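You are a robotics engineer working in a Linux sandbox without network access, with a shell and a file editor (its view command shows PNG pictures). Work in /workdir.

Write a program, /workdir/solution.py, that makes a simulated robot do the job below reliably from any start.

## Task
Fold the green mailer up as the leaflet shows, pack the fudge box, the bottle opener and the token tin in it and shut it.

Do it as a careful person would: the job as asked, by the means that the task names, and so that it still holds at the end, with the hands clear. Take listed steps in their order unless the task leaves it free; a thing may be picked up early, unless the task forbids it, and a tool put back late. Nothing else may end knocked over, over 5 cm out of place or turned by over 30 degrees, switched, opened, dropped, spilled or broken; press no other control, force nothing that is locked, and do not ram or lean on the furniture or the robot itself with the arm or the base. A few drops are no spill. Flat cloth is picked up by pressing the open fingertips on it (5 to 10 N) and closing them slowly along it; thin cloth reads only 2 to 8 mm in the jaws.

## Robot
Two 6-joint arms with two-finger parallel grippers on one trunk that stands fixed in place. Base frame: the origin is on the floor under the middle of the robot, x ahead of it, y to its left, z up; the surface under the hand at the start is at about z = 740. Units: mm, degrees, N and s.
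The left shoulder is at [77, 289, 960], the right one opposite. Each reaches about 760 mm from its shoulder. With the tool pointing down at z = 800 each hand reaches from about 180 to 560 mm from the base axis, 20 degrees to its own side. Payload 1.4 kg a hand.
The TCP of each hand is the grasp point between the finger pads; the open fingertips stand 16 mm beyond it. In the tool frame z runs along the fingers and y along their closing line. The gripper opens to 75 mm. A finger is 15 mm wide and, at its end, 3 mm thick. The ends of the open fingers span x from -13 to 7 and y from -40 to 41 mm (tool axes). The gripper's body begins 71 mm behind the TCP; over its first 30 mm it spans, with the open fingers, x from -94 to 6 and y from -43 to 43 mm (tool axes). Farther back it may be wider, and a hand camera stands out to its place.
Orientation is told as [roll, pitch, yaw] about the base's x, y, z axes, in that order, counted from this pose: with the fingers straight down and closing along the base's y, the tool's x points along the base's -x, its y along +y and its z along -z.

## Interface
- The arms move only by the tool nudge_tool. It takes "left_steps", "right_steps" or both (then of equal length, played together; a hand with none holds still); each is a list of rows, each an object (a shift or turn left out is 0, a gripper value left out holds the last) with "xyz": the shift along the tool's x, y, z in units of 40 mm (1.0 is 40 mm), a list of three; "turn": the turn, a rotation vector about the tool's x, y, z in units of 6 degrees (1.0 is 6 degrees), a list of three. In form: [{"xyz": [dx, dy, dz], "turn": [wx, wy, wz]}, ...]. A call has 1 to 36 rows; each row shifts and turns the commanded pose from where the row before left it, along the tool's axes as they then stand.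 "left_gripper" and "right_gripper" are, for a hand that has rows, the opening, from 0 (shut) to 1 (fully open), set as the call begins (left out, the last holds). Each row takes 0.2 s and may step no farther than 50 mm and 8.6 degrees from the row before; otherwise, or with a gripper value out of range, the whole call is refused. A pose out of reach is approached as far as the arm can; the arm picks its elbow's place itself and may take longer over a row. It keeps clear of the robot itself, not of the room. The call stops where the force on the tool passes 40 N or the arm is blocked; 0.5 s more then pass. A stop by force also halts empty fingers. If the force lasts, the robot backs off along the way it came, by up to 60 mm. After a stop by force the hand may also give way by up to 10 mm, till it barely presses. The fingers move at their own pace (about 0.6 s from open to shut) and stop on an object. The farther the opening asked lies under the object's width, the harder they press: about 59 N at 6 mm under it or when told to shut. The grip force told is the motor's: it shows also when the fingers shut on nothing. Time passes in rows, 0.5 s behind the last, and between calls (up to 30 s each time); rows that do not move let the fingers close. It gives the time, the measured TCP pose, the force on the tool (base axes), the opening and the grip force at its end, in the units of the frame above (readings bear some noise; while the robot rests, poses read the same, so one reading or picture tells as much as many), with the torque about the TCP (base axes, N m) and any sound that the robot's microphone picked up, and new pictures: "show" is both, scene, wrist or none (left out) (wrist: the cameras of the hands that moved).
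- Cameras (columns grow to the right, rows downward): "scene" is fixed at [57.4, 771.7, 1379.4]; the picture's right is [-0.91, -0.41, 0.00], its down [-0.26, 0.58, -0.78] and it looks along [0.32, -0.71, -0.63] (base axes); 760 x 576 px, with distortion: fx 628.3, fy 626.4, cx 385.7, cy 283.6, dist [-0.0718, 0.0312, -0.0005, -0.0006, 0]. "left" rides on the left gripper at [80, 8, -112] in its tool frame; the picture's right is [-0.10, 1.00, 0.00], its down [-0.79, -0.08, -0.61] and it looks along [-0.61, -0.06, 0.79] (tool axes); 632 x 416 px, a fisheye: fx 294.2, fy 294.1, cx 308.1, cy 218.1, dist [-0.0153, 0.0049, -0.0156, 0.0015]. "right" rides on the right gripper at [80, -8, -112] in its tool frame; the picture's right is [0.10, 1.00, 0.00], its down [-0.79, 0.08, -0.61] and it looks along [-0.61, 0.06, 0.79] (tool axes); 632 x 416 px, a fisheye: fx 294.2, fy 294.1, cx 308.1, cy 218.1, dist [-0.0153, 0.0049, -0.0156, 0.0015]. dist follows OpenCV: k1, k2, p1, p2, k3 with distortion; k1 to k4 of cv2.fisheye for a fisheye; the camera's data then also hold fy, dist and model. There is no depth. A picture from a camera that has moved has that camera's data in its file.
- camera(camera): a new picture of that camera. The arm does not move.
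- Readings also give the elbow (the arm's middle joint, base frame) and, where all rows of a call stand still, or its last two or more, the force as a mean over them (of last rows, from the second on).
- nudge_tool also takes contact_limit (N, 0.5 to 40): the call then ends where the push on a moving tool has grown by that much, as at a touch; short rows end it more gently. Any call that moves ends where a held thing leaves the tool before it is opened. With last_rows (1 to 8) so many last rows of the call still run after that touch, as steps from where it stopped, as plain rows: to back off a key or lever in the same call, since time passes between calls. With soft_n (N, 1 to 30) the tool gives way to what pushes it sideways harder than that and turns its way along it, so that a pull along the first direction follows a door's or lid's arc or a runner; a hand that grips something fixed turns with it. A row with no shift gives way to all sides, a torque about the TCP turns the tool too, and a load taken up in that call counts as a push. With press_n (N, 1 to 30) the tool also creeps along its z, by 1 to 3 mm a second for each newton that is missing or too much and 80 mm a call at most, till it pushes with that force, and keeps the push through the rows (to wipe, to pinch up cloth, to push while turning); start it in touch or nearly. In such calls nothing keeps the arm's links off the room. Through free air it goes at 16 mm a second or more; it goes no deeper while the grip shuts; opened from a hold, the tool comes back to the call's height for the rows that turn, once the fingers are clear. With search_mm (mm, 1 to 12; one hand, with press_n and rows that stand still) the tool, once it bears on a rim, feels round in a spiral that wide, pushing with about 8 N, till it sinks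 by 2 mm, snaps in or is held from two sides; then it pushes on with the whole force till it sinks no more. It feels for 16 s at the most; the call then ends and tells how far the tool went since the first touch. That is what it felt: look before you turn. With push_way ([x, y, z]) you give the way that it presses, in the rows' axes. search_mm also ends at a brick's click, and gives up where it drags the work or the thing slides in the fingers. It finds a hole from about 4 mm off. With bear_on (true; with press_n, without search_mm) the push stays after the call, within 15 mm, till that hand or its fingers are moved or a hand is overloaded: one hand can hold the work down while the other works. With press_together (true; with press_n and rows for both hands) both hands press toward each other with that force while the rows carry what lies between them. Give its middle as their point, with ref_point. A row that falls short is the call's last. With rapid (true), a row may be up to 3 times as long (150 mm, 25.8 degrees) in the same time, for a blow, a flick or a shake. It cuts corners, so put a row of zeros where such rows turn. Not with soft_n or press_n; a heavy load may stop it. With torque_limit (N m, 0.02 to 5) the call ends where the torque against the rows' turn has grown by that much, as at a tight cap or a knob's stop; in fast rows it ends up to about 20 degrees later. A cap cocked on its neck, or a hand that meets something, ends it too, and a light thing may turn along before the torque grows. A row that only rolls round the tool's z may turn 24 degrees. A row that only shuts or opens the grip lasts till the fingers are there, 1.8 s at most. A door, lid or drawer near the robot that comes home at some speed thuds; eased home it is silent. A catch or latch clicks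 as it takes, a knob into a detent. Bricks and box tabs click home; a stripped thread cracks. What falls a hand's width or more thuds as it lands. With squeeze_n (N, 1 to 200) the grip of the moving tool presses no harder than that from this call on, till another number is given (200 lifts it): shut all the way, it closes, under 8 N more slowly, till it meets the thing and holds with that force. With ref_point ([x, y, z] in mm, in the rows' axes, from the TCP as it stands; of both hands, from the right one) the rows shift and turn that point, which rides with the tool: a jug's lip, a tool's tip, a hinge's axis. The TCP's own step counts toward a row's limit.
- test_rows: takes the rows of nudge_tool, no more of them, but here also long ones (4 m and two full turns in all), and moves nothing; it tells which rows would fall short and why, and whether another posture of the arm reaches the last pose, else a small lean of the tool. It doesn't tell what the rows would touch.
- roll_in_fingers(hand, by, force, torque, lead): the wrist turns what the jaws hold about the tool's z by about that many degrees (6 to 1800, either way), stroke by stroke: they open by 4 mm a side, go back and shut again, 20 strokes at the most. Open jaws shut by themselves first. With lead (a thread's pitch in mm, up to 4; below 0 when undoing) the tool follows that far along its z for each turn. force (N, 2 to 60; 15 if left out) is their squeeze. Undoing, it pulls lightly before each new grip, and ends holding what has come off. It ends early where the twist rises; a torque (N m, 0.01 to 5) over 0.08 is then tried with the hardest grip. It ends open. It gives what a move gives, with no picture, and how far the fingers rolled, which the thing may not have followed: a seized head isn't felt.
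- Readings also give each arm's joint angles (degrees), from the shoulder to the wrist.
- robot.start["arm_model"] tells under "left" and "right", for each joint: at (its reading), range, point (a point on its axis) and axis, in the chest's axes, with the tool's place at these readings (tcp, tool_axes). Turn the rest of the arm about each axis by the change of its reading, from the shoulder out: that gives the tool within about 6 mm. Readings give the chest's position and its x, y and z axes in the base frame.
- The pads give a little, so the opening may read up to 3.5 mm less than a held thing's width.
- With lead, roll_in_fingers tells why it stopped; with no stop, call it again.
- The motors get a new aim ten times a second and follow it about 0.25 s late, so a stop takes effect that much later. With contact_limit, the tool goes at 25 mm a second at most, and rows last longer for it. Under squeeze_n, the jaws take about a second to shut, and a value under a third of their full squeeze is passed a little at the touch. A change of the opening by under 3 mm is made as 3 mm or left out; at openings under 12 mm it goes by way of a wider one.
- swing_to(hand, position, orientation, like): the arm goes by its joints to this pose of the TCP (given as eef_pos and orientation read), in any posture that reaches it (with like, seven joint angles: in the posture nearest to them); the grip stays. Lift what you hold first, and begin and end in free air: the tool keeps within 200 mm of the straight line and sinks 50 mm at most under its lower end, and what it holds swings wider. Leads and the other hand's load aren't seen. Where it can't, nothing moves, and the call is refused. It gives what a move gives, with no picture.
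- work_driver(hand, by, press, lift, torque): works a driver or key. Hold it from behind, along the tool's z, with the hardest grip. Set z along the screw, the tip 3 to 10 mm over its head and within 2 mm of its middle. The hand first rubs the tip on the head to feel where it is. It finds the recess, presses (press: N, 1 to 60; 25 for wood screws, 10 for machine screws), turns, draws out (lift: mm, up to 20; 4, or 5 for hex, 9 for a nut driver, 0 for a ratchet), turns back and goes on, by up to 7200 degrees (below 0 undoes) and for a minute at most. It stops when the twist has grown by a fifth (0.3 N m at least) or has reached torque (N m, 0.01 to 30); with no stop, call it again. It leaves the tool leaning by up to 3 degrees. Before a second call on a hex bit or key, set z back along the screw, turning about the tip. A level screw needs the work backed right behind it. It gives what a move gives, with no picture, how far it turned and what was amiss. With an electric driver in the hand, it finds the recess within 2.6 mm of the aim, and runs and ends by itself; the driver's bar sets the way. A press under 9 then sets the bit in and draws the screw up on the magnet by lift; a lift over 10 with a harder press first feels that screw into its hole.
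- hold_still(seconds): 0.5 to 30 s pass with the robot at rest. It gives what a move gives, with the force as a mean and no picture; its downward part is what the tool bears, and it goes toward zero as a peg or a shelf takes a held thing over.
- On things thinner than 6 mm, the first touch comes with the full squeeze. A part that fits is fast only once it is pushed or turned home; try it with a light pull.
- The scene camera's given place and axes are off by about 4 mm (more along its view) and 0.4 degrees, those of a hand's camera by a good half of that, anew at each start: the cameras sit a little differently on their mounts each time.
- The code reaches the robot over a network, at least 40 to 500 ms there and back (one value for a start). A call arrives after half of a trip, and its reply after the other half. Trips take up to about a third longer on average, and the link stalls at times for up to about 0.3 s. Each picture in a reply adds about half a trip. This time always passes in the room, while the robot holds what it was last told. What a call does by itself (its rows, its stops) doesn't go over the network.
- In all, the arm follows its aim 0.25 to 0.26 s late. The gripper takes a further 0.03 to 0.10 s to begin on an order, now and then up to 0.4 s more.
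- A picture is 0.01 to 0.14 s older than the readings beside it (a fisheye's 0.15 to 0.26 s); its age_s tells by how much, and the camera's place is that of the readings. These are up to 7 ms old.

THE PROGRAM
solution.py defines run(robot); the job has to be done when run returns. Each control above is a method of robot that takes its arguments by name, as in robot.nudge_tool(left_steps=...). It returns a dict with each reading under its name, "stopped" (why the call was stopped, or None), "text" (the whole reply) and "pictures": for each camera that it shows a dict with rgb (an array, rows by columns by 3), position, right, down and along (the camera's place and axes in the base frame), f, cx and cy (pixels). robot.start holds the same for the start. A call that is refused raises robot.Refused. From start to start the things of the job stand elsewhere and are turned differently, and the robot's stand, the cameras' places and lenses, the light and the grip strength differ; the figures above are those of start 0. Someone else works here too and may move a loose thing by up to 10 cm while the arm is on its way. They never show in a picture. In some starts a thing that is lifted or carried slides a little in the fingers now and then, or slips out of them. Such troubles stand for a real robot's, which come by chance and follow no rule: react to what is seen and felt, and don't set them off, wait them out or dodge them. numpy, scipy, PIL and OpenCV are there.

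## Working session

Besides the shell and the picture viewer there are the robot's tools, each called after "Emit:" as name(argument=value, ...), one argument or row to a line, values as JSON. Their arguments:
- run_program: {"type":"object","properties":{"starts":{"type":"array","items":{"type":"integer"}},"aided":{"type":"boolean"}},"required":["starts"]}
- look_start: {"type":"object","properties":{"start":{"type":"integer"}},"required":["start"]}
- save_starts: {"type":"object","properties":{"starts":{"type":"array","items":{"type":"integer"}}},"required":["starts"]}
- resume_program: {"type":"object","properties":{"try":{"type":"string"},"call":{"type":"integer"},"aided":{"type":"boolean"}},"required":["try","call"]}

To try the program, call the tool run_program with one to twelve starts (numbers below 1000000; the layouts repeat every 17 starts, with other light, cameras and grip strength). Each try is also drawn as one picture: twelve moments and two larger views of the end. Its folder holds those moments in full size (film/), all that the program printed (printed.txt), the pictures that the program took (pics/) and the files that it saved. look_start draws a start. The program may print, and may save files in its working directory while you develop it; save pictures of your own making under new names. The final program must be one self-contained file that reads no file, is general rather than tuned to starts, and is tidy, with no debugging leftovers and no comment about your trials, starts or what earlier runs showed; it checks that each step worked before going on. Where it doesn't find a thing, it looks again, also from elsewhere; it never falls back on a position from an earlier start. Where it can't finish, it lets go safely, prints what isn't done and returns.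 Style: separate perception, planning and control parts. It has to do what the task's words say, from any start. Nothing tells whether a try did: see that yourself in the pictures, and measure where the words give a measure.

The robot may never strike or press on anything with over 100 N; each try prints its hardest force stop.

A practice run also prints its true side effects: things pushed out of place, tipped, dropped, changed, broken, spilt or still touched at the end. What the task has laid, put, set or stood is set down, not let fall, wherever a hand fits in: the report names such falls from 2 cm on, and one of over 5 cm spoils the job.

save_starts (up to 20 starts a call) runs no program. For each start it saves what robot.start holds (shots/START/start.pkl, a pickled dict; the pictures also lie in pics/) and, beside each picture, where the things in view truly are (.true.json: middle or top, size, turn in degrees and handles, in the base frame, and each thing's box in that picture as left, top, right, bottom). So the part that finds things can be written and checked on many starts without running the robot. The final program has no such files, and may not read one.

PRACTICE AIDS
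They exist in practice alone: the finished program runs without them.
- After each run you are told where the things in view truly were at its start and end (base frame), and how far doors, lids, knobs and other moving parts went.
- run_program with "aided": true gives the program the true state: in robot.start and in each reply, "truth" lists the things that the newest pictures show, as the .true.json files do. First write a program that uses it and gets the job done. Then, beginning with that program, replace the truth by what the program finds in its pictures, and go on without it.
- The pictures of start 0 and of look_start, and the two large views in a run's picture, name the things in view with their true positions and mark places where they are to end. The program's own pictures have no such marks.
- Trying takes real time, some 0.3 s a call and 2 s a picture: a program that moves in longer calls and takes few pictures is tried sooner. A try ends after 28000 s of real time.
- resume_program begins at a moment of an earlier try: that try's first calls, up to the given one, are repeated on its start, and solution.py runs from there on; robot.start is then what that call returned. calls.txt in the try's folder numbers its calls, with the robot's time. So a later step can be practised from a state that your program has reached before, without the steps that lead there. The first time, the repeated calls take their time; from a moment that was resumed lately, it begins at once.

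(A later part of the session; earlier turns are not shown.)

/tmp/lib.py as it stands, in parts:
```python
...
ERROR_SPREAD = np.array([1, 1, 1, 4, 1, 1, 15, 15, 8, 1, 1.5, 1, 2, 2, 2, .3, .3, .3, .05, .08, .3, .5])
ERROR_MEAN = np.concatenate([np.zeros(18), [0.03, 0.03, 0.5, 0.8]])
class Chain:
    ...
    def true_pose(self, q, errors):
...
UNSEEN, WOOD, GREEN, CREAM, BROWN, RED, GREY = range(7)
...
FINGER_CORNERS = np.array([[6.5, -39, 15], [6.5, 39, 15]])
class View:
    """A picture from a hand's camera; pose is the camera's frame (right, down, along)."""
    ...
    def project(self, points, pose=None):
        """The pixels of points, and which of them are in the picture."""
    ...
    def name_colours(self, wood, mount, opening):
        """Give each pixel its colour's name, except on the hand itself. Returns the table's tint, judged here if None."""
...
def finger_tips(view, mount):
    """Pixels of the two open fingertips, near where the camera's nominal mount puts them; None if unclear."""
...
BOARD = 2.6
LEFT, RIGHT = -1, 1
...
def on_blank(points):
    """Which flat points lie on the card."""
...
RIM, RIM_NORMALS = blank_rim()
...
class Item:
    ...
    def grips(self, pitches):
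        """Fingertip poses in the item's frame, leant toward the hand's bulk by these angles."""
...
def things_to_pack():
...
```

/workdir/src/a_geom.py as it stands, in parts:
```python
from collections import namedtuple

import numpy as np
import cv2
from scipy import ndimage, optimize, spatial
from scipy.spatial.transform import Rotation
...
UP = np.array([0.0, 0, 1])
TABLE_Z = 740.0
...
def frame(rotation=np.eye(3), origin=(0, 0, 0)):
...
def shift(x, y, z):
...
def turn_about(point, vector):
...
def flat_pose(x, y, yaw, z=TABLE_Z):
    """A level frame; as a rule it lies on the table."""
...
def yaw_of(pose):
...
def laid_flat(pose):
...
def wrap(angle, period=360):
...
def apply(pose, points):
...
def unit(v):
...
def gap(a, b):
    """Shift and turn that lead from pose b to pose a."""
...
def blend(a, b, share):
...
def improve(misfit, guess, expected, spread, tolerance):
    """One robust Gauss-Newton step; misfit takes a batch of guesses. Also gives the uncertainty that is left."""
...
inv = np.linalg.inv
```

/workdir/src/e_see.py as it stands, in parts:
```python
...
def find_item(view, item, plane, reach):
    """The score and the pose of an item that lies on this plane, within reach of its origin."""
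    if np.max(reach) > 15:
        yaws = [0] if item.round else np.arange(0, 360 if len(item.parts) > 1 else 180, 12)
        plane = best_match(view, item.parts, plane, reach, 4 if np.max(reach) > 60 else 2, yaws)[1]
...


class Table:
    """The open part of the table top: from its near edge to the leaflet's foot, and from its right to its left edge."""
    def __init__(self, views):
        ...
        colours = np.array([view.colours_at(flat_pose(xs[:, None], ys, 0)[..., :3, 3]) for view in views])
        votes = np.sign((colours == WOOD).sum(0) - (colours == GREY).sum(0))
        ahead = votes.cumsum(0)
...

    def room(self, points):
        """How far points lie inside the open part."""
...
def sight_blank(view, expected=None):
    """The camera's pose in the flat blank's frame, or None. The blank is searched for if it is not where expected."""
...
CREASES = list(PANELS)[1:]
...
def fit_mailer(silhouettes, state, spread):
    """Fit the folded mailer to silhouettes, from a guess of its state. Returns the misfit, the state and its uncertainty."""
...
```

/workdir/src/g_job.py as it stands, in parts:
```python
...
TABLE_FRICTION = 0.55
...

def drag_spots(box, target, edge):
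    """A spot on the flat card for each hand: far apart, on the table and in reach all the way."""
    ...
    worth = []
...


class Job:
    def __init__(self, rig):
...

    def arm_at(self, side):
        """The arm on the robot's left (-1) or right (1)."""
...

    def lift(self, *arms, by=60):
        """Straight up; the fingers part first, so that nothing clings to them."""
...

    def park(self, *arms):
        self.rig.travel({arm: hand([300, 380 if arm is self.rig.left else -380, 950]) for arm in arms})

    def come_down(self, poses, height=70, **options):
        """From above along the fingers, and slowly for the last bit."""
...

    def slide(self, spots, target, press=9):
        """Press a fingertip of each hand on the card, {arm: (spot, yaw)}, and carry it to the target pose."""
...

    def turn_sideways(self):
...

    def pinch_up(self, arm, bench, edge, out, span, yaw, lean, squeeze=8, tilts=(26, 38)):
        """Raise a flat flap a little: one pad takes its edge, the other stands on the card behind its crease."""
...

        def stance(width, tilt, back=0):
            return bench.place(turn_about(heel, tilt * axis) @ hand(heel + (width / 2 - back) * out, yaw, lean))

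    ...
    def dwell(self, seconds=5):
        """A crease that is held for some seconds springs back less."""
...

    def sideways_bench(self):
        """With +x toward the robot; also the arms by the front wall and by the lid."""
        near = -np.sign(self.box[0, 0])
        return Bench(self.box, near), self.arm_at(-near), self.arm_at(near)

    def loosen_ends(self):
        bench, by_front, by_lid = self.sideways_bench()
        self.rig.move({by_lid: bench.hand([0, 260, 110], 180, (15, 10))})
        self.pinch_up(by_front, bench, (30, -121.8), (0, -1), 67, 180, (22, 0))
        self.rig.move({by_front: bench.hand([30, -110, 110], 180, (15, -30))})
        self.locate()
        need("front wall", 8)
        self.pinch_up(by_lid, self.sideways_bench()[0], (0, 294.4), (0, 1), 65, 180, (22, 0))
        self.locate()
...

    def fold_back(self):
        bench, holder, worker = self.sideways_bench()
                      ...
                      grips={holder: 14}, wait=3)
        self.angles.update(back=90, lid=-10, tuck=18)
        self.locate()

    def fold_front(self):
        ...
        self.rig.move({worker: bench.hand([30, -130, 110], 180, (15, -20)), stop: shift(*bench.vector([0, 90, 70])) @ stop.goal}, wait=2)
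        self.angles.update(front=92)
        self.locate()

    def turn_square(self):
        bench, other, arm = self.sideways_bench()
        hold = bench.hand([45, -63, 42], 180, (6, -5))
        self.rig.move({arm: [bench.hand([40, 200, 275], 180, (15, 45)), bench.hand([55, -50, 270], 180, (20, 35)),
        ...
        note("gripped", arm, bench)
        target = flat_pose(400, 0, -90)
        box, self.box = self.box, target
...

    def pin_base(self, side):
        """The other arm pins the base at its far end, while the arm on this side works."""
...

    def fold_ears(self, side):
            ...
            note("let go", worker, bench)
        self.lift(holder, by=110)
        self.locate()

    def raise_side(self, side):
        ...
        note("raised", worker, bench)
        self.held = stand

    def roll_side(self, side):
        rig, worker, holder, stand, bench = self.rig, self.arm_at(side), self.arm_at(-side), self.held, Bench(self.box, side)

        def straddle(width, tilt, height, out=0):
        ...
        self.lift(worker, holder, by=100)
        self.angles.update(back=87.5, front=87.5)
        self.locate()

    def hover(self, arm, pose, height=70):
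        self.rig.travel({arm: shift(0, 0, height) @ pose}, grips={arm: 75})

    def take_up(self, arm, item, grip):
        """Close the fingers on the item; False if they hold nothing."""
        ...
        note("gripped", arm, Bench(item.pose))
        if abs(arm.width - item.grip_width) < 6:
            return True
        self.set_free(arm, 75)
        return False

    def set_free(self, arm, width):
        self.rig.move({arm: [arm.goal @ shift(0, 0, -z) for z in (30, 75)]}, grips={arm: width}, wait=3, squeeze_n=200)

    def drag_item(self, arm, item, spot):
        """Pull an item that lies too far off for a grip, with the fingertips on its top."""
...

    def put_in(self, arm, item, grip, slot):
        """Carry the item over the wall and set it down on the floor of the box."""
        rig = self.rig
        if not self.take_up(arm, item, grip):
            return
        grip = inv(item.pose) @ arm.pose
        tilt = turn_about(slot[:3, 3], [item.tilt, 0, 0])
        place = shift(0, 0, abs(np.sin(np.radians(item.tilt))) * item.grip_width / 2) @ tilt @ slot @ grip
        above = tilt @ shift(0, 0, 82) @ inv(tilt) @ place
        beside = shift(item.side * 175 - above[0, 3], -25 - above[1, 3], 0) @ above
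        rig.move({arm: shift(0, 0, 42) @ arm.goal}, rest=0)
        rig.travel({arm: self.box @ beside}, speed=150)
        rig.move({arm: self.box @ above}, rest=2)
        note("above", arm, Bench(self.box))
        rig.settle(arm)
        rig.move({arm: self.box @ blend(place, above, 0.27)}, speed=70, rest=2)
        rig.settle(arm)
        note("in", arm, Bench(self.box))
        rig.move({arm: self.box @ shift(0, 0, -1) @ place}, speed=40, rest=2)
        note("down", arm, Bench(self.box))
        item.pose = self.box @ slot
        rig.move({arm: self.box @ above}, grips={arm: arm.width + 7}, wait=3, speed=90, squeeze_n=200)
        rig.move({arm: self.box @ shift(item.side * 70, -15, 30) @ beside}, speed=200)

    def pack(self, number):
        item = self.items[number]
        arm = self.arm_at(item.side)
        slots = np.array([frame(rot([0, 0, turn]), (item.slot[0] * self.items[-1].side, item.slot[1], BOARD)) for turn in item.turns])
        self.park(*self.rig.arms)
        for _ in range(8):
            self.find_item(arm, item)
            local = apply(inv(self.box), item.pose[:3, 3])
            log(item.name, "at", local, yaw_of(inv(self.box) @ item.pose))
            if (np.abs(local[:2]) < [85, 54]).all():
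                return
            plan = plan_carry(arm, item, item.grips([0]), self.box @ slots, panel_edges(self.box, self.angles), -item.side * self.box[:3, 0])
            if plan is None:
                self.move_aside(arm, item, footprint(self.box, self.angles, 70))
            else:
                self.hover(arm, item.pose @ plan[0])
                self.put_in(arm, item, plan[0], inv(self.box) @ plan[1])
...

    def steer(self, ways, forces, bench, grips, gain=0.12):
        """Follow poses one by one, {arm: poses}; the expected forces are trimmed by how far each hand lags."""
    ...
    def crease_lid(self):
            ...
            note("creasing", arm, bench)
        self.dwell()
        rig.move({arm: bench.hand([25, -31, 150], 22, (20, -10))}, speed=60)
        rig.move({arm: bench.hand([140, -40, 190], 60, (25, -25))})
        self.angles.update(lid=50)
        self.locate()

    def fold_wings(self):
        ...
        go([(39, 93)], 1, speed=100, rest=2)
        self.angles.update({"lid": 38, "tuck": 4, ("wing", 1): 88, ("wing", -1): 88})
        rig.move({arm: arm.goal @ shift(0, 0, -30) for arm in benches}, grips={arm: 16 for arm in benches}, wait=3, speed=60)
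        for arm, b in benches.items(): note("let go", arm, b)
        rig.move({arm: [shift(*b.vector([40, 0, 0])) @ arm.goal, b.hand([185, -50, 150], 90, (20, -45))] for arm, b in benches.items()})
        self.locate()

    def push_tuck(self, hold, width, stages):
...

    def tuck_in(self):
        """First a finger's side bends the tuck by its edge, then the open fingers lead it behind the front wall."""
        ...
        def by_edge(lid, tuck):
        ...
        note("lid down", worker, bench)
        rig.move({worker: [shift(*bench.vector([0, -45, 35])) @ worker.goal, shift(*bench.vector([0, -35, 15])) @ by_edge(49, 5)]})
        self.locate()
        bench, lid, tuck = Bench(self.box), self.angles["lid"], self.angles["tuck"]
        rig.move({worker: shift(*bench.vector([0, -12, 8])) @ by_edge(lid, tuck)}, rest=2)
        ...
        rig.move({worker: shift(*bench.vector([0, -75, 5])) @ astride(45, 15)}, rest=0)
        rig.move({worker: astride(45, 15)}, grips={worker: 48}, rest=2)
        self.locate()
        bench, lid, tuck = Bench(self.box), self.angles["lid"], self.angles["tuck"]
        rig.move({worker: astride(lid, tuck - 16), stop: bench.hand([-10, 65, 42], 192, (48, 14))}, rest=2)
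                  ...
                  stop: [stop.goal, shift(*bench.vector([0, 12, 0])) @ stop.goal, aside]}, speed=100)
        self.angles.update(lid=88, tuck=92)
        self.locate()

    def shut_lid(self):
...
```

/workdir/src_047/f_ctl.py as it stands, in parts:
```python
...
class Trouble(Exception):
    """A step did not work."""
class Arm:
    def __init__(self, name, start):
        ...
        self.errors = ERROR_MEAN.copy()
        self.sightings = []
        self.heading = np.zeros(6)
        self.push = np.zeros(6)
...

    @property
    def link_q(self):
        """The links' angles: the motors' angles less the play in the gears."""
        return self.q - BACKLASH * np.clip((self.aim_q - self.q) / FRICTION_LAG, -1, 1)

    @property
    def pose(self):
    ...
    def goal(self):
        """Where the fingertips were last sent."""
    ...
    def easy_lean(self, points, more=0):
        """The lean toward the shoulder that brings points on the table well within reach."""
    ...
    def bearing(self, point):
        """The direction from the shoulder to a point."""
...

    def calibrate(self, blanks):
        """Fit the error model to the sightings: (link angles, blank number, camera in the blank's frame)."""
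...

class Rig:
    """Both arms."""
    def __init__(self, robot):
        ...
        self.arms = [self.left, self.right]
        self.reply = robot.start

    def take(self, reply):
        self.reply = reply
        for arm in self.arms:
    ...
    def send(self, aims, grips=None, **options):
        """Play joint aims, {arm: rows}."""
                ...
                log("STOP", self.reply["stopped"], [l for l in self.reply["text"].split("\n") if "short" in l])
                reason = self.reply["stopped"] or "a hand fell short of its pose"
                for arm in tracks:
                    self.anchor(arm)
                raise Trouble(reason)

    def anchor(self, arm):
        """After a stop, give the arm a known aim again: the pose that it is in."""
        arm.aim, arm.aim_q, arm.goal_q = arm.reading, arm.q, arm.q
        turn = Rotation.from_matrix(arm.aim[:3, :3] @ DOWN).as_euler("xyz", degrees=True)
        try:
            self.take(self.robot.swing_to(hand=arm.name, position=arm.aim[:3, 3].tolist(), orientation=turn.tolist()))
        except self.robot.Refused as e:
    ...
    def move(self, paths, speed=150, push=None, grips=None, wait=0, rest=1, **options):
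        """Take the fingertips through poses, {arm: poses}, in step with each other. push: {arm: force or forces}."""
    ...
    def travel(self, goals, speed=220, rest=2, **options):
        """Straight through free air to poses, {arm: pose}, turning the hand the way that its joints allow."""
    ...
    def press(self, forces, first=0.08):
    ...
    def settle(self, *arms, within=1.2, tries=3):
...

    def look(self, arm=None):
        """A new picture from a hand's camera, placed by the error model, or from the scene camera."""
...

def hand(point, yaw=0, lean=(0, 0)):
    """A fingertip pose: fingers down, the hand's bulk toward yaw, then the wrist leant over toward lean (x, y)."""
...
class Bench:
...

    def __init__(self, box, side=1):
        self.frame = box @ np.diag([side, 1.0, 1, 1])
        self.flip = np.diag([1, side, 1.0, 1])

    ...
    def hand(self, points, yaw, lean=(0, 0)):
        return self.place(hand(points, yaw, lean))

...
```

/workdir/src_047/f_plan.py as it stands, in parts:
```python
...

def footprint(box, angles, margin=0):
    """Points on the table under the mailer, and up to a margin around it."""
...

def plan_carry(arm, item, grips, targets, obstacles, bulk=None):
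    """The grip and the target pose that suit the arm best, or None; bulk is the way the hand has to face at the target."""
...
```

View /workdir/pics/a.png

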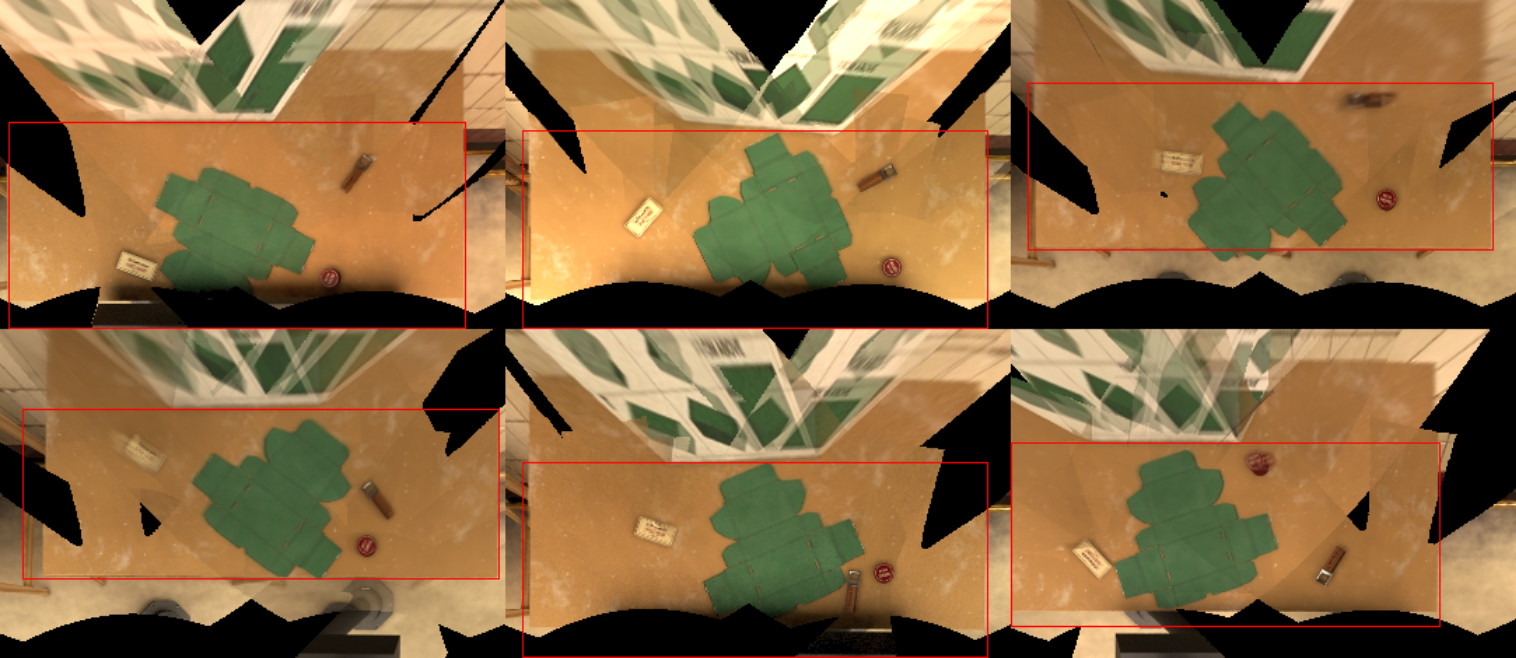

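```bash
cd /workdir
python3 - <<'E'
s=open('src/e_see.py').read()
s=s.replace("votes = np.sign((colours == WOOD).sum(0) - (colours == GREY).sum(0))","votes = np.sign((colours == WOOD).sum(0) - (colours == GREY).sum(0)) + 0.02 * (colours == GREEN).any(0) - 0.01")
s=s.replace("yaws = [0] if item.round else np.arange(0, 360 if len(item.parts) > 1 else 180, 12)","yaws = [0] if item.round else np.arange(-84, 276 if len(item.parts) > 1 else 96, 12)")
s+='''

def measure_mailer(views, box, angles, changes):
    """The mailer's pose and crease angles, or None. changes: the angles that the last step was meant to leave."""
    silhouettes = [s for s in map(Silhouette, views) if len(s.rim) > 20]
    before, after = (np.array([*box[:2, 3], yaw_of(box)] + [a[name] for name in CREASES]) for a in (angles, {**angles, **changes}))
    spread = np.array([30, 30, 15] + [30.0 if name in changes else 2.0 for name in CREASES])
    guesses = [after] + [before + share * (after - before) for share in (0.7, 0.35, 0) if changes]
    guesses += [after + np.pad(step, (0, len(CREASES))) for step in np.vstack([np.diag([60, 60, 25]), -np.diag([60, 60, 25])])]
    best = 0.35, None
    for guess in guesses if silhouettes else []:
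        best = min(best, fit_mailer(silhouettes, guess, spread), key=lambda fit: fit[0])
        if best[0] < 0.06:
            break
    log("fit", round(best[0], 3), [len(s.rim) for s in silhouettes])
    return None if best[1] is None else (flat_pose(*best[1][:3]), dict(zip(CREASES, best[1][3:])))


def calibrate(arms, blank):
    """Fit the arms' error models to their sightings of the flat blank. Returns the blank's pose."""
    def misfit(guesses):
        blanks, misses = flat_pose(*guesses[:, -3:].T)[:, None], []
        for arm, errors in zip(arms, np.split(guesses[:, None, :-3], len(arms), -1)):
            if arm.sightings:
                q, cameras = map(np.array, zip(*arm.sightings))
                miss = gap(blanks @ cameras @ inv(arm.mount), arm.chain.true_pose(q, errors))
                misses.append((miss / [.7, .7, .7, .15, .15, .15]).reshape(len(guesses), -1))
        return np.hstack(misses)

    guess = np.concatenate([arm.errors for arm in arms] + [[*blank[:2, 3], yaw_of(blank)]])
    expected = np.concatenate([ERROR_MEAN] * len(arms) + [guess[-3:]])
    spread = np.concatenate([ERROR_SPREAD] * len(arms) + [[100, 100, 30]])
    for tolerance in (30, 6, 3):
        guess = improve(misfit, guess, expected, spread, tolerance)[0]
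    for arm, errors in zip(arms, np.split(guess[:-3], len(arms))):
        arm.errors = errors
    log("misfit", np.sort(np.abs(misfit(guess[None])[0]))[-3:])
    return flat_pose(*guess[-3:])


def fit_mount(view, nominal, tips):
    """The camera's place on the hand, from the pixels at which it sees the fingertips."""
    def misfit(steps):
        return (view.project(FINGER_CORNERS, frame(origin=steps) @ nominal)[0] - tips).reshape(len(steps), -1) / 0.6

    return frame(origin=improve(misfit, np.zeros(3), 0, np.full(3, 2.0), 100)[0]) @ nominal
'''
open('src/e_see.py','w').write(s)

s=open('src/f_ctl.py').read()
a=s.index('    def calibrate(self, blanks):');b=s.index('class Rig:')
s=s[:a].rstrip()+'\n\n\n'+s[b:]
s=s.replace('''        self.sightings = []
''','''        self.outward = 1 if name == "left" else -1
        self.sightings, self.tips, self.wood = [], [], None
''')
s=s.replace('''    @property
    def camera(self):
        return self.chain.true_pose(self.link_q, self.errors) @ self.mount

    @property
    def load''','''    def camera_at(self, q):
        return self.chain.true_pose(q, self.errors) @ self.mount

    @property
    def load''')
a=s.index('    def look(self, arm=None):');b=s.index('def hand(point')
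s=s[:a]+'''    def look(self, arm):
        """A new picture from a hand's camera, placed by the error model."""
        self.seen = self.robot.camera(camera=arm.name)
        view = View(self.seen["pictures"][arm.name])
        view.arm, view.q, view.pose = arm, arm.link_q, arm.camera_at(arm.link_q)
        arm.wood = view.name_colours(arm.wood, arm.mount, arm.width)
        return view


'''+s[b:]
s=s.replace('''        self.reply = robot.start

''','''        self.reply = robot.start
        self.carrying = False

''')
s=s.replace('''                reason = self.reply["stopped"] or "a hand fell short of its pose"
                for arm in tracks:
                    self.anchor(arm)
                raise Trouble(reason)
''','''                reason = self.reply["stopped"] or "a hand fell short of its pose"
                goals = {arm: arm.goal_q for arm in tracks}
                for arm in tracks:
                    self.anchor(arm)
                if self.carrying or "left the tool" not in reason:
                    raise Trouble(reason)
                done = sum(np.abs(track[1:] - arm.q).sum(1) for arm, track in tracks.items()).argmin()
                for arm in tracks:
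                    arm.goal_q = goals[arm]
                return self.send({arm: track[1 + done:] for arm, track in tracks.items()}, grips, **options)
''')
s=s.replace('''    def __init__(self, box, side=1):
        self.frame = box @ np.diag([side, 1.0, 1, 1])
''','''    def __init__(self, box, side=1, slack=1.0):
        self.frame = box @ np.diag([side, 1.0, 1, 1])
        self.slack = np.array([slack, 1])   # the share of each lean that is used
''')
s=s.replace("return self.place(hand(points, yaw, lean))","return self.place(hand(points, yaw, self.slack * lean))")
open('src/f_ctl.py','w').write(s)

s=open('src/f_plan.py').read()
a=s.index('def footprint(');b=s.index('def plan_carry')
s=s[:a]+'''class Zone:
    """The convex part of the table that spans some points."""

    def __init__(self, points):
        self.sides = spatial.ConvexHull(points[:, :2]).equations

    def distance(self, points):
        return (points[..., :2] @ self.sides[:, :2].T + self.sides[:, 2]).max(-1)


def sideways_pose(table):
    """Where the long walls are folded: the lid lies to the robot's left."""
    return flat_pose(min(max(table.far - 245, table.near + 105), 425), 0, 0)


def square_pose(table):
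    """Where all later steps are done: the front wall faces the robot."""
    return flat_pose(np.clip(table.near + 85, 405, 430), 0, -90)


def turning_way(box, table, count=25):
    """Poses that lead the flat blank to its sideways pose, clear of the leaflet."""
    shares, target = np.linspace(0, 1, count), sideways_pose(table)
    x, y = np.linspace(box[:2, 3], target[:2, 3], count).T
    yaw = (1 - shares) * (wrap(yaw_of(box) + 45) - 45)
    over = np.array([apply(pose, RIM)[:, 0].max() for pose in flat_pose(x, y, yaw)]) - (table.far - 8)
    return flat_pose(x - np.maximum(0, over - max(0, over[0]) * (1 - shares)), y, yaw)


def work_zone(box, table):
    """What the mailer and the hands will sweep over until the packing."""
    for_hands = [apply(sideways_pose(table), [[-20, 420, 0], [110, 420, 0]]),
                 apply(square_pose(table), [[x, y, 0] for x in (-335, 335) for y in (-75, 100)])]
    return Zone(np.vstack([apply(pose, RIM) for pose in turning_way(box, table)] + for_hands))


def drag_spots(boxes, table):
    """A spot on the flat card for each hand: far apart, on the table and in reach all the way."""
    grid = np.mgrid[-210:211:15, -105:271:15].reshape(2, -1).T
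    ring = 14 * np.array([[1, 0], [0, 1], [-1, 0], [0, -1]])
    spots = np.array([[*p, BOARD] for p in grid if on_blank(p + ring).all()])
    tracks = np.array([apply(box, spots)[:, :2] for box in boxes])
    on_base = (np.abs(spots[:, :2]) < [110, 70]).all(1)
    worth = []
    for side in (1, -1):
        far = np.linalg.norm(tracks - [60, 300 * side], axis=-1).max(0)
        worth.append(-2 * np.maximum(0, far - 500) - 60 * on_base - 1000 * (tracks[..., 0].min(0) < max(table.near + 30, 305)))
    apart = np.minimum((tracks[:, :, None, 1] - tracks[:, None, :, 1]).min(0), 300)
    left, right = np.unravel_index((apart + worth[0][:, None] + worth[1] - 0.01 * np.abs(spots).sum(1)).argmax(), apart.shape)
    return spots[left], spots[right]


def free_spot(item, arm, table, zone, others):
    """The best place for an item: on the open table, outside the zone, handy for the arm, with a clear way to it."""
    home, here = arm.chain.points[0, :2], item.pose[:2, 3]
    spots = np.mgrid[290:541:12, -540:541:12].reshape(2, -1).T.astype(float)
    spots = spots[(spots[:, 1] * home[1] > 0) & (table.room(spots) > item.radius + 10)]
    if not len(spots):
        raise Trouble("there is no free place on the table")
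    way = distances(np.linspace(here, spots, 12)[1:], others).min(0)
    worth = (2 * np.minimum(zone.distance(spots) - item.radius, 15)
             + np.minimum(distances(spots, others) - item.radius, 40) + 0.3 * np.minimum(way - item.radius, 5)
             - 0.5 * np.maximum(0, np.linalg.norm(spots - home, axis=1) - 420) - 0.3 * np.maximum(0, 330 - spots[:, 0])
             - 0.02 * np.linalg.norm(spots - here, axis=1))
    return spots[worth.argmax()]


def plan_drag(arm, item, spot, obstacles):
    """Fingertip poses that pull an item toward a spot by its top."""
    start = item.pose[:2, 3]
    end = start + (spot - start) * min(1, 160 / np.linalg.norm(spot - start))
    track = np.linspace([*start, TABLE_Z + item.height + 3], [*end, TABLE_Z + item.height + 3], 5)
    options = [(turn, more) for turn in (0, -45, 45, -90, 90) for more in (0, 8, -12, -24)]
    ways = np.array([hand(track, arm.bearing(start) + turn, arm.easy_lean(track, more)) for turn, more in options]) @ shift(-5, 0, 0)
    ease = np.minimum(arm.ease(ways, obstacles).min(1), arm.ease(shift(0, 0, 65) @ ways[:, 0], obstacles))
    best = (np.minimum(ease, 8) - np.abs(options) @ [0.01, 0.1]).argmax()
    if ease[best] < -5:
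        raise Trouble(f"the {item.name} is out of reach")
    return ways[best]


'''+s[b:]
open('src/f_plan.py','w').write(s)
E
cat > src/f_scout.py <<'E'


# ======================================================================
# Control: looking around
# ======================================================================

# The left hand's x, y, z and yaw; the right hand mirrors it.
STAND_BACK = (370, 230, 960, 0)
LOOKOUTS = [(300, 380, 950, 0), (330, 400, 950, -85), (440, 330, 940, 40), (420, 200, 960, -50), (290, 300, 950, -30)]
# Around the blank: x, y, z, yaw and lean.
SIGHTING_POSES = [(20, 30, 160, -20, -20, 10), (40, 60, 110, -50, -20, 20), (-40, 90, 90, 20, 0, 30), (60, -40, 80, -70, -30, 10),
                  (0, -40, 130, 0, -35, -10), (-70, 20, 70, -100, -20, 15), (50, 110, 70, 40, -20, 10), (20, 0, 90, -35, -30, -10)]
SURE = 0.55   # a match at least this good is the item


class Scout:
    """What is known of the table, the mailer and the items, and the moves that find it out."""

    def __init__(self, rig):
        self.rig = rig
        self.items = things_to_pack()
        self.box = self.table = None
        self.angles = dict.fromkeys(CREASES, 0.0)

    def go_to(self, lookout, *arms, opening=0):
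        x, y, z, yaw = lookout
        arms = arms or self.rig.arms
        self.rig.travel({arm: hand([x, arm.outward * y, z], arm.outward * yaw) for arm in arms}, grips=dict.fromkeys(arms, opening))

    def sight(self, arm):
        """Look at the flat blank and learn from it how the arm errs. view.camera is None if it is not seen."""
        view = self.rig.look(arm)
        tips = finger_tips(view, arm.nominal_mount)
        if tips is not None:
            arm.tips.append(tips)
            arm.mount = fit_mount(view, arm.nominal_mount, np.median(arm.tips, 0))
        view.camera = sight_blank(view, self.box)
        if view.camera is not None:
            if self.box is None:
                self.box = laid_flat(view.pose @ inv(view.camera))
            log(arm.name, "off", gap(self.box @ view.camera, view.pose), len(arm.tips))
            arm.sightings.append((view.q, view.camera))
            self.box = calibrate(self.rig.arms, self.box)
        return view

    def sight_from(self, lookout):
        self.go_to(lookout, opening=75)
        return [self.sight(arm) for arm in self.rig.arms]

    def sight_closely(self, arm):
        middle = np.array([400, 0, TABLE_Z] if self.box is None else [np.clip(self.box[0, 3], 380, 450), self.box[1, 3] / 2, TABLE_Z])
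        self.go_to(LOOKOUTS[0], *[other for other in self.rig.arms if other is not arm], opening=75)
        views = []
        for x, y, z, yaw, ahead, aside in SIGHTING_POSES:
            s = arm.outward
            self.rig.move({arm: hand(middle + [x, s * y, z], s * yaw, (ahead, s * aside))}, rest=3)
            views.append(self.sight(arm))
        self.go_to(STAND_BACK, arm, opening=75)
        return views

    def survey(self):
        """Find the blank, calibrate the arms on it, and find the table's edges and the items."""
        arms = self.rig.arms
        for _ in range(3):
            self.box = None
            for arm in arms:
                arm.sightings = []
            first = self.sight_from(LOOKOUTS[0]) + self.sight_from(STAND_BACK)
            close = [view for arm in arms for view in self.sight_closely(arm)]
            last = self.sight_from(STAND_BACK)
            views = first + close + last
            for view in views:
                view.pose = view.arm.camera_at(view.q)
            moves = [np.linalg.norm(gap(view.pose @ inv(view.camera), self.box)[:3]) for view in views if view.camera is not None]
            log("moves", moves)
            if min(len(arm.sightings) for arm in arms) >= 6 and sorted(moves)[-2] < 6:
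                break
        else:
            raise Trouble("the flat mailer is not found, or it does not lie still")
        self.table = Table(views)
        for item in self.items:
            if not self.spot(item, first + last):
                self.search(item)

    def spot(self, item, views):
        """Look for an item all over the table."""
        matches = [find_item(view, item, flat_pose(450, 0, 0), (350, 640)) for view in views]
        score, pose = max(matches, key=lambda match: match[0] - (self.table.room(match[1][:3, 3]) < -60))
        log("spot", item.name, score, pose[:2, 3], yaw_of(pose))
        if score > SURE:
            item.pose = pose
        return score > SURE

    def search(self, item):
        for lookout in [STAND_BACK] + LOOKOUTS:
            self.go_to(lookout)
            if self.spot(item, [self.rig.look(arm) for arm in self.rig.arms]):
                return
        raise Trouble(f"the {item.name} is not found")

    def measure(self, arms, changes):
        """Measure the mailer from where these hands are; False if that fails."""
        found = measure_mailer([self.rig.look(arm) for arm in arms], self.box, self.angles, changes)
        if found:
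            self.box, self.angles = found
        return bool(found)

    def locate(self, changes):
        """Stand back and measure the mailer. changes: the crease angles that the last step was meant to leave."""
        for lookout in (STAND_BACK, LOOKOUTS[0], LOOKOUTS[-1]):
            self.go_to(lookout)
            if self.measure(self.rig.arms, changes):
                return
        raise Trouble("the mailer is not found")
E
python3 - <<'E'
s=open('/workdir/src/g_job.py').read()
def cut(a,b,new=''):
    global s
    i=s.index(a);j=s.index(b,i);s=s[:i]+new+s[j:]
def rep(a,b,n=1):
    global s
    assert s.count(a)>=1,a
    if n==1: assert s.count(a)==1,(a,s.count(a))
    s=s.replace(a,b)
cut('def drag_spots','class Job')
cut('class Job:','    def arm_at','class Job(Scout):\n')
cut('    def park(','    def come_down')
cut('    def slide(','    def pinch_up','''    def turn_sideways(self, press=9):
        """Press a fingertip of each hand on the blank and slide it on toward its sideways pose."""
        rig, boxes = self.rig, turning_way(self.box, self.table)
        stages = int(np.abs(gap(boxes[1:], boxes[:-1])[:, 5].sum()) / 62) + 1
        boxes = boxes[np.linspace(0, (len(boxes) - 1) / stages, 7).round().astype(int)]
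        ways = {}
        for arm, spot in zip(rig.arms, drag_spots(boxes, self.table)):
            track = np.array([apply(box, spot) for box in boxes])
            ways[arm] = hand(track, -30 * arm.outward, arm.easy_lean(track) + [0, 12 if arm is rig.left else -20])
            log("spot", spot)
        rig.travel({arm: shift(0, 0, 110) @ way[0] for arm, way in ways.items()}, grips=dict.fromkeys(ways, 0), rest=0)
        self.come_down({arm: way[0] for arm, way in ways.items()})
        rig.press(dict.fromkeys(ways, -press * UP))
        trim = {arm: np.zeros(3) for arm in ways}
        pushes = {arm: press * (TABLE_FRICTION * unit(np.diff(way[:, :3, 3], axis=0)) - UP) for arm, way in ways.items()}
        for part in ([0, 1], [2, 3], [4, 5], [5], [5]):
            rig.move({arm: way[1:][part] for arm, way in ways.items()}, speed=70, push={arm: pushes[arm][part] + trim[arm] for arm in ways})
            for arm in ways:
                trim[arm] = np.clip(trim[arm] + 0.15 * gap(arm.goal, arm.pose)[:3] * [1, 1, 0], -5, 5)
                note(f"slid {np.round(trim[arm], 1)}", arm, Bench(np.eye(4)))
        rig.move({arm: shift(0, 0, 6) @ arm.pose for arm in ways}, speed=40)
        self.lift(*ways)
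        self.box = boxes[-1]

''')
rep("hand(heel + (width / 2 - back) * out, yaw, lean))","hand(heel + (width / 2 - back) * out, yaw, bench.slack * lean))")
cut('    def sideways_bench','    def fold_back','''    def sideways_bench(self):
        """With +x toward the robot; also the arms by the front wall and by the lid."""
        return Bench(self.box, -1, np.clip((self.box[0, 3] - 345) / 75, 0.1, 1)), self.rig.right, self.rig.left

    def loosen_front(self):
        bench, arm, _ = self.sideways_bench()
        self.pinch_up(arm, bench, (30, -121.8), (0, -1), 67, 180, (22, 0))

    def loosen_tuck(self):
        bench, _, arm = self.sideways_bench()
        self.pinch_up(arm, bench, (0, 294.4), (0, 1), 65, 180, (22, 0))

''')
rep('''        self.angles.update(back=90, lid=-10, tuck=18)
        self.locate()
''','')
rep('''        self.angles.update(front=92)
        self.locate()
''','')
rep("hold = bench.hand([45, -63, 42], 180, (6, -5))","hold = bench.hand([45, -60, 42], 180, (6, 0))")
cut("        target = flat_pose(400, 0, -90)","    def pin_base",'''        in_hand = inv(arm.pose) @ self.box
        self.rig.move({arm: blend(self.box, square_pose(self.table), np.linspace(0, 1, 7)) @ inv(self.box) @ hold}, speed=120, rest=2)
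        self.box = laid_flat(arm.pose @ in_hand)
        self.rig.grip({arm: 40})
        self.lift(arm)

''')
rep('''        self.lift(holder, by=110)
        self.locate()
''','''        self.lift(holder, by=110)
''')
rep('''        self.held = stand

    def roll_side(self, side):
        rig, worker, holder, stand, bench = self.rig, self.arm_at(side), self.arm_at(-side), self.held, Bench(self.box, side)
''','''        self.roll_side(bench, worker, holder, stand)

    def roll_side(self, bench, worker, holder, stand):
        rig = self.rig
''')
rep('''        self.angles.update(back=87.5, front=87.5)
        self.locate()
''','')
cut('    def hover(','    def take_up','''    def approach(self, arm, item, grip):
        """Hover over the item and look at it; False if it no longer lies where it was."""
        self.rig.travel({arm: shift(0, 0, 110) @ item.pose @ grip}, grips={arm: 75}, rest=0)
        self.rig.move({arm: shift(0, 0, 60) @ item.pose @ grip}, rest=2)
        view = self.rig.look(arm)
        score, pose = find_item(view, item, item.pose, 50)
        log("approach", item.name, score, gap(pose, item.pose))
        if score < SURE - 0.1:
            self.rig.move({arm: shift(0, 0, 60) @ arm.goal}, rest=0)
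            if not self.spot(item, [view]):
                self.search(item)
            return False
        moved, item.pose = gap(pose, item.pose), pose
        note_item(item)
        return np.linalg.norm(moved[:2]) < 25 and abs(moved[5]) < 15

''')
rep('''        if abs(arm.width - item.grip_width) < 6:
            return True
''','''        rig.carrying = abs(arm.width - item.grip_width) < 6
        if rig.carrying:
            return True
''')
rep('''    def set_free(self, arm, width):
''','''    def set_free(self, arm, width):
        self.rig.carrying = False
''')
cut('    def drag_item','    def put_in','''    def drag_item(self, arm, item, way):
        """Pull an item that lies too awkwardly for a grip, with the fingertips on its top."""
        rig, before = self.rig, item.pose
        if not self.approach(arm, item, inv(before) @ way[0]):
            return
        way = shift(*(item.pose - before)[:3, 3]) @ way
        rig.move({arm: shift(0, 0, 14) @ way[0]}, grips={arm: 0}, rest=2)
        rig.settle(arm)
        rig.move({arm: way[0]}, speed=40)
        rig.press({arm: -6 * UP}, 0.3)
        note("on item", arm, Bench(item.pose))
        rig.move({arm: way[1:]}, push={arm: 6 * (TABLE_FRICTION * unit(way[-1, :3, 3] - way[0, :3, 3]) - UP)}, speed=80)
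        item.pose = shift(*(arm.pose - way[0])[:2, 3], 0) @ item.pose
        self.lift(arm, by=70)

    def move_aside(self, item, zone):
        """Bring an item toward a free spot within easy reach, outside the zone."""
        rig, arm, obstacles = self.rig, self.arm_at(item.side), panel_edges(self.box, self.angles)
        others = np.vstack([i.footprint() for i in self.items if i is not item] + [obstacles[:, :2]])
        spot = free_spot(item, arm, self.table, zone, others)
        targets = flat_pose(*spot, yaw_of(item.pose) + np.array([0, 45, -45, 90, -90]))
        plan = plan_carry(arm, item, item.grips(np.arange(-32, 33, 8)), targets, obstacles)
        log("aside", item.name, spot, plan is not None)
        if plan is None:
            return self.drag_item(arm, item, plan_drag(arm, item, spot, obstacles))
        grip, target = plan
        if self.approach(arm, item, grip) and self.take_up(arm, item, grip):
            rig.move({arm: shift(0, 0, 42) @ arm.goal})
            rig.travel({arm: shift(0, 0, 42) @ target @ grip}, speed=150)
            rig.move({arm: shift(0, 0, 12) @ target @ grip}, rest=0)
            rig.move({arm: shift(0, 0, -1) @ target @ grip}, speed=40, rest=2)
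            item.pose = target
            self.set_free(arm, item.grip_width + 20)

    def in_the_way(self):
        zone = work_zone(self.box, self.table)
        return [item for item in self.items if zone.distance(item.footprint()).min() < 0]

    def clear_space(self):
        """Move one of the items out of the way; the outer ones go first."""
        item = max(self.in_the_way(), key=lambda item: abs(item.pose[1, 3]))
        self.move_aside(item, work_zone(self.box, self.table))

''')
cut('    def put_in','    def steer','''    def put_in(self, arm, item, grip, slot):
        """Carry the item over the wall and set it down on the floor of the box."""
        rig, side = self.rig, item.side
        if not self.take_up(arm, item, grip):
            return
        tilt = turn_about(slot[:3, 3], [item.tilt, 0, 0])
        place = shift(0, 0, abs(np.sin(np.radians(item.tilt))) * item.grip_width / 2) @ tilt @ slot
        above = tilt @ shift(0, 0, 82) @ inv(tilt) @ place
        beside = shift(side * 175 - above[0, 3], -25 - above[1, 3], 0) @ above
        rig.move({arm: shift(0, 0, 42) @ arm.goal}, rest=0)
        rig.travel({arm: self.box @ beside @ grip}, speed=150)
        item.pose = arm.pose @ inv(grip)
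        score, pose = find_item(rig.look(arm), item, item.pose, 12)
        log("in hand", score, gap(inv(item.pose) @ pose, np.eye(4)))
        if score > SURE - 0.15:
            grip = inv(pose) @ arm.pose
        self.measure([self.arm_at(-side)], {})
        rig.move({arm: self.box @ above @ grip}, rest=2)
        note("above", arm, Bench(self.box))
        rig.settle(arm)
        rig.move({arm: self.box @ blend(place, above, 0.27) @ grip}, speed=70, rest=2)
        rig.settle(arm)
        note("in", arm, Bench(self.box))
        rig.move({arm: self.box @ shift(0, 0, -1) @ place @ grip}, speed=40, rest=2)
        note("down", arm, Bench(self.box))
        item.pose, rig.carrying = self.box @ slot, False
        rig.move({arm: self.box @ above @ grip}, grips={arm: arm.width + 7}, wait=3, speed=90, squeeze_n=200)
        rig.grip({arm: 75})
        score, pose = find_item(rig.look(arm), item, item.pose, 25)
        log("in box", score, apply(inv(self.box), pose[:3, 3]), yaw_of(inv(self.box) @ pose))
        rig.move({arm: self.box @ shift(side * 50, -15, 30) @ beside @ grip}, speed=200, rest=0)
        if score > SURE - 0.15:
            item.pose = pose
            note_item(item)
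        else:
            self.search(item)

    def is_packed(self, item):
        return (np.abs(apply(inv(self.box), item.pose[:3, 3])[:2]) < [80, 48]).all()

    def pack(self, item):
        """Put the item in; one that is not handy for that is first brought nearer."""
        arm, obstacles = self.arm_at(item.side), panel_edges(self.box, self.angles)
        slots = flat_pose(*item.slot, item.turns, BOARD)
        plan = plan_carry(arm, item, item.grips([0]), self.box @ slots, obstacles, -item.side * self.box[:3, 0])
        self.go_to(LOOKOUTS[0], self.arm_at(-item.side))
        if plan is None:
            self.move_aside(item, Zone(obstacles + 70 * unit(obstacles - self.box[:3, 3])))
        elif self.approach(arm, item, plan[0]):
            self.put_in(arm, item, plan[0], inv(self.box) @ plan[1])

''')
rep('''        self.angles.update(lid=50)
        self.locate()
''','')
rep('''        self.angles.update({"lid": 38, "tuck": 4, ("wing", 1): 88, ("wing", -1): 88})
''','')
rep('''for arm, b in benches.items()})
        self.locate()
''','''for arm, b in benches.items()})
''')
rep('''by_edge(49, 5)]})
        self.locate()
''','''by_edge(49, 5)]}, rest=2)
        self.measure_lid(worker, 47, 10)
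''')
rep('''grips={worker: 48}, rest=2)
        self.locate()
''','''grips={worker: 48}, rest=2)
        self.measure_lid(worker, 47, 54)
''')
rep('''        self.angles.update(lid=88, tuck=92)
        self.locate()
''','')
rep('''    def tuck_in(self):''','''    def measure_lid(self, arm, lid, tuck):
        if not self.measure([arm], {"lid": lid, "tuck": tuck}):
            self.angles.update(lid=lid, tuck=tuck)

    def tuck_in(self):''')
i=s.index('''        self.dwell()
        self.locate()

    STEPS''')
s=s[:i]+'''
    def lies_at(self, target, within, turned):
        off = gap(self.box, target)
        return np.linalg.norm(off[:2]) < within and abs(off[5]) < turned

    def stages(self):
        """The job in its order."""
        def both(name, angle):
            return {(name, LEFT): angle, (name, RIGHT): angle}

        def folded(least):
            return lambda: all(self.angles[name] > angle for name, angle in least.items())

        yield Stage("clear the space", self.clear_space, {}, lambda: not self.in_the_way(), 12)
        yield Stage("turn the blank", self.turn_sideways, {}, lambda: self.lies_at(sideways_pose(self.table), 15, 6), 8)
        yield Stage("loosen the front wall", self.loosen_front, {"front": 20}, folded({"front": 10}), 4)
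        yield Stage("loosen the tuck", self.loosen_tuck, {"tuck": 21}, folded({"tuck": 10}), 4)
        yield Stage("raise the back wall", self.fold_back, {"back": 91, "lid": -10, "tuck": 18, **both("back ear", -38)}, folded({"back": 82}), 3)
        yield Stage("raise the front wall", self.fold_front, {"front": 92, **both("front ear", -36)}, folded({"front": 82}), 3)
        yield Stage("turn the mailer", self.turn_square, {"front": 88}, lambda: self.lies_at(square_pose(self.table), 25, 8), 3)
        for side, hand_name in ((RIGHT, "right"), (LEFT, "left")):
            ears = [("back ear", side), ("front ear", side)]
            yield Stage(f"fold the {hand_name} ears", partial(self.fold_ears, side), {**dict.fromkeys(ears, 80), "back": 85, "front": 85},
                        folded(dict.fromkeys(ears, 55)), 3)
        for side, hand_name in ((RIGHT, "right"), (LEFT, "left")):
            rolled = {("outer", side): 90, ("top", side): 94, ("inner", side): 85, ("back ear", side): 89, ("front ear", side): 89}
            yield Stage(f"roll the {hand_name} side", partial(self.raise_side, side), rolled, folded({("outer", side): 80, ("top", side): 60}), 3)
        for item in self.items:
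            yield Stage(f"pack the {item.name}", partial(self.pack, item), {}, partial(self.is_packed, item), 8)
        yield Stage("crease the lid", self.crease_lid, {"lid": 53, "tuck": 20, **both("wing", -11)}, folded({"lid": 38}), 3)
        yield Stage("fold the wings", self.fold_wings, {"lid": 36, "tuck": 4, **both("wing", 86)}, folded(both("wing", 72)), 3)
        yield Stage("tuck the lid in", self.tuck_in, {"lid": 91, "tuck": 88}, folded({"lid": 75, "tuck": 75}), 3)
        yield Stage("shut the lid", self.shut_lid, {"lid": 91}, folded({"lid": 86}), 3)

    def back_off(self):
        """Let go, and draw both hands out along their fingers and then up."""
        rig = self.rig
        rig.carrying = False
        for arm in rig.arms:
            if arm.goal[2, 3] < 900:
                try:
                    rig.move({arm: [arm.pose @ shift(0, 0, -z) for z in (5, 70)]}, grips={arm: min(75, arm.width + 16)},
                             wait=3, speed=80, squeeze_n=200)
                    rig.move({arm: shift(0, 30 * arm.outward, max(0, 900 - arm.goal[2, 3])) @ arm.goal})
                except Trouble as trouble:
                    log("while backing off:", trouble)

    def achieve(self, stage):
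        """Work at a stage, and measure the mailer after each try, until it is done."""
        for _ in range(stage.tries):
            if stage.done():
                return
            try:
                stage.action()
            except Trouble as trouble:
                log("TROUBLE", trouble)
                self.back_off()
            self.locate(stage.changes)
        if not stage.done():
            raise Trouble("it did not work")


Stage = namedtuple("Stage", "name action changes done tries")
'''
open('/workdir/src/g_job.py','w').write(s)
a=open('/workdir/src/a_geom.py').read().replace("from collections import namedtuple\n","from collections import namedtuple\nfrom functools import partial\n").replace("ndimage, optimize, spatial","ndimage, spatial")
open('/workdir/src/a_geom.py','w').write(a)
E
ls src
```

```text
a_geom.py
b_kin.py
c_cam.py
d_mailer.py
d_things.py
e_see.py
f_ctl.py
f_plan.py
f_scout.py
g_job.py
```

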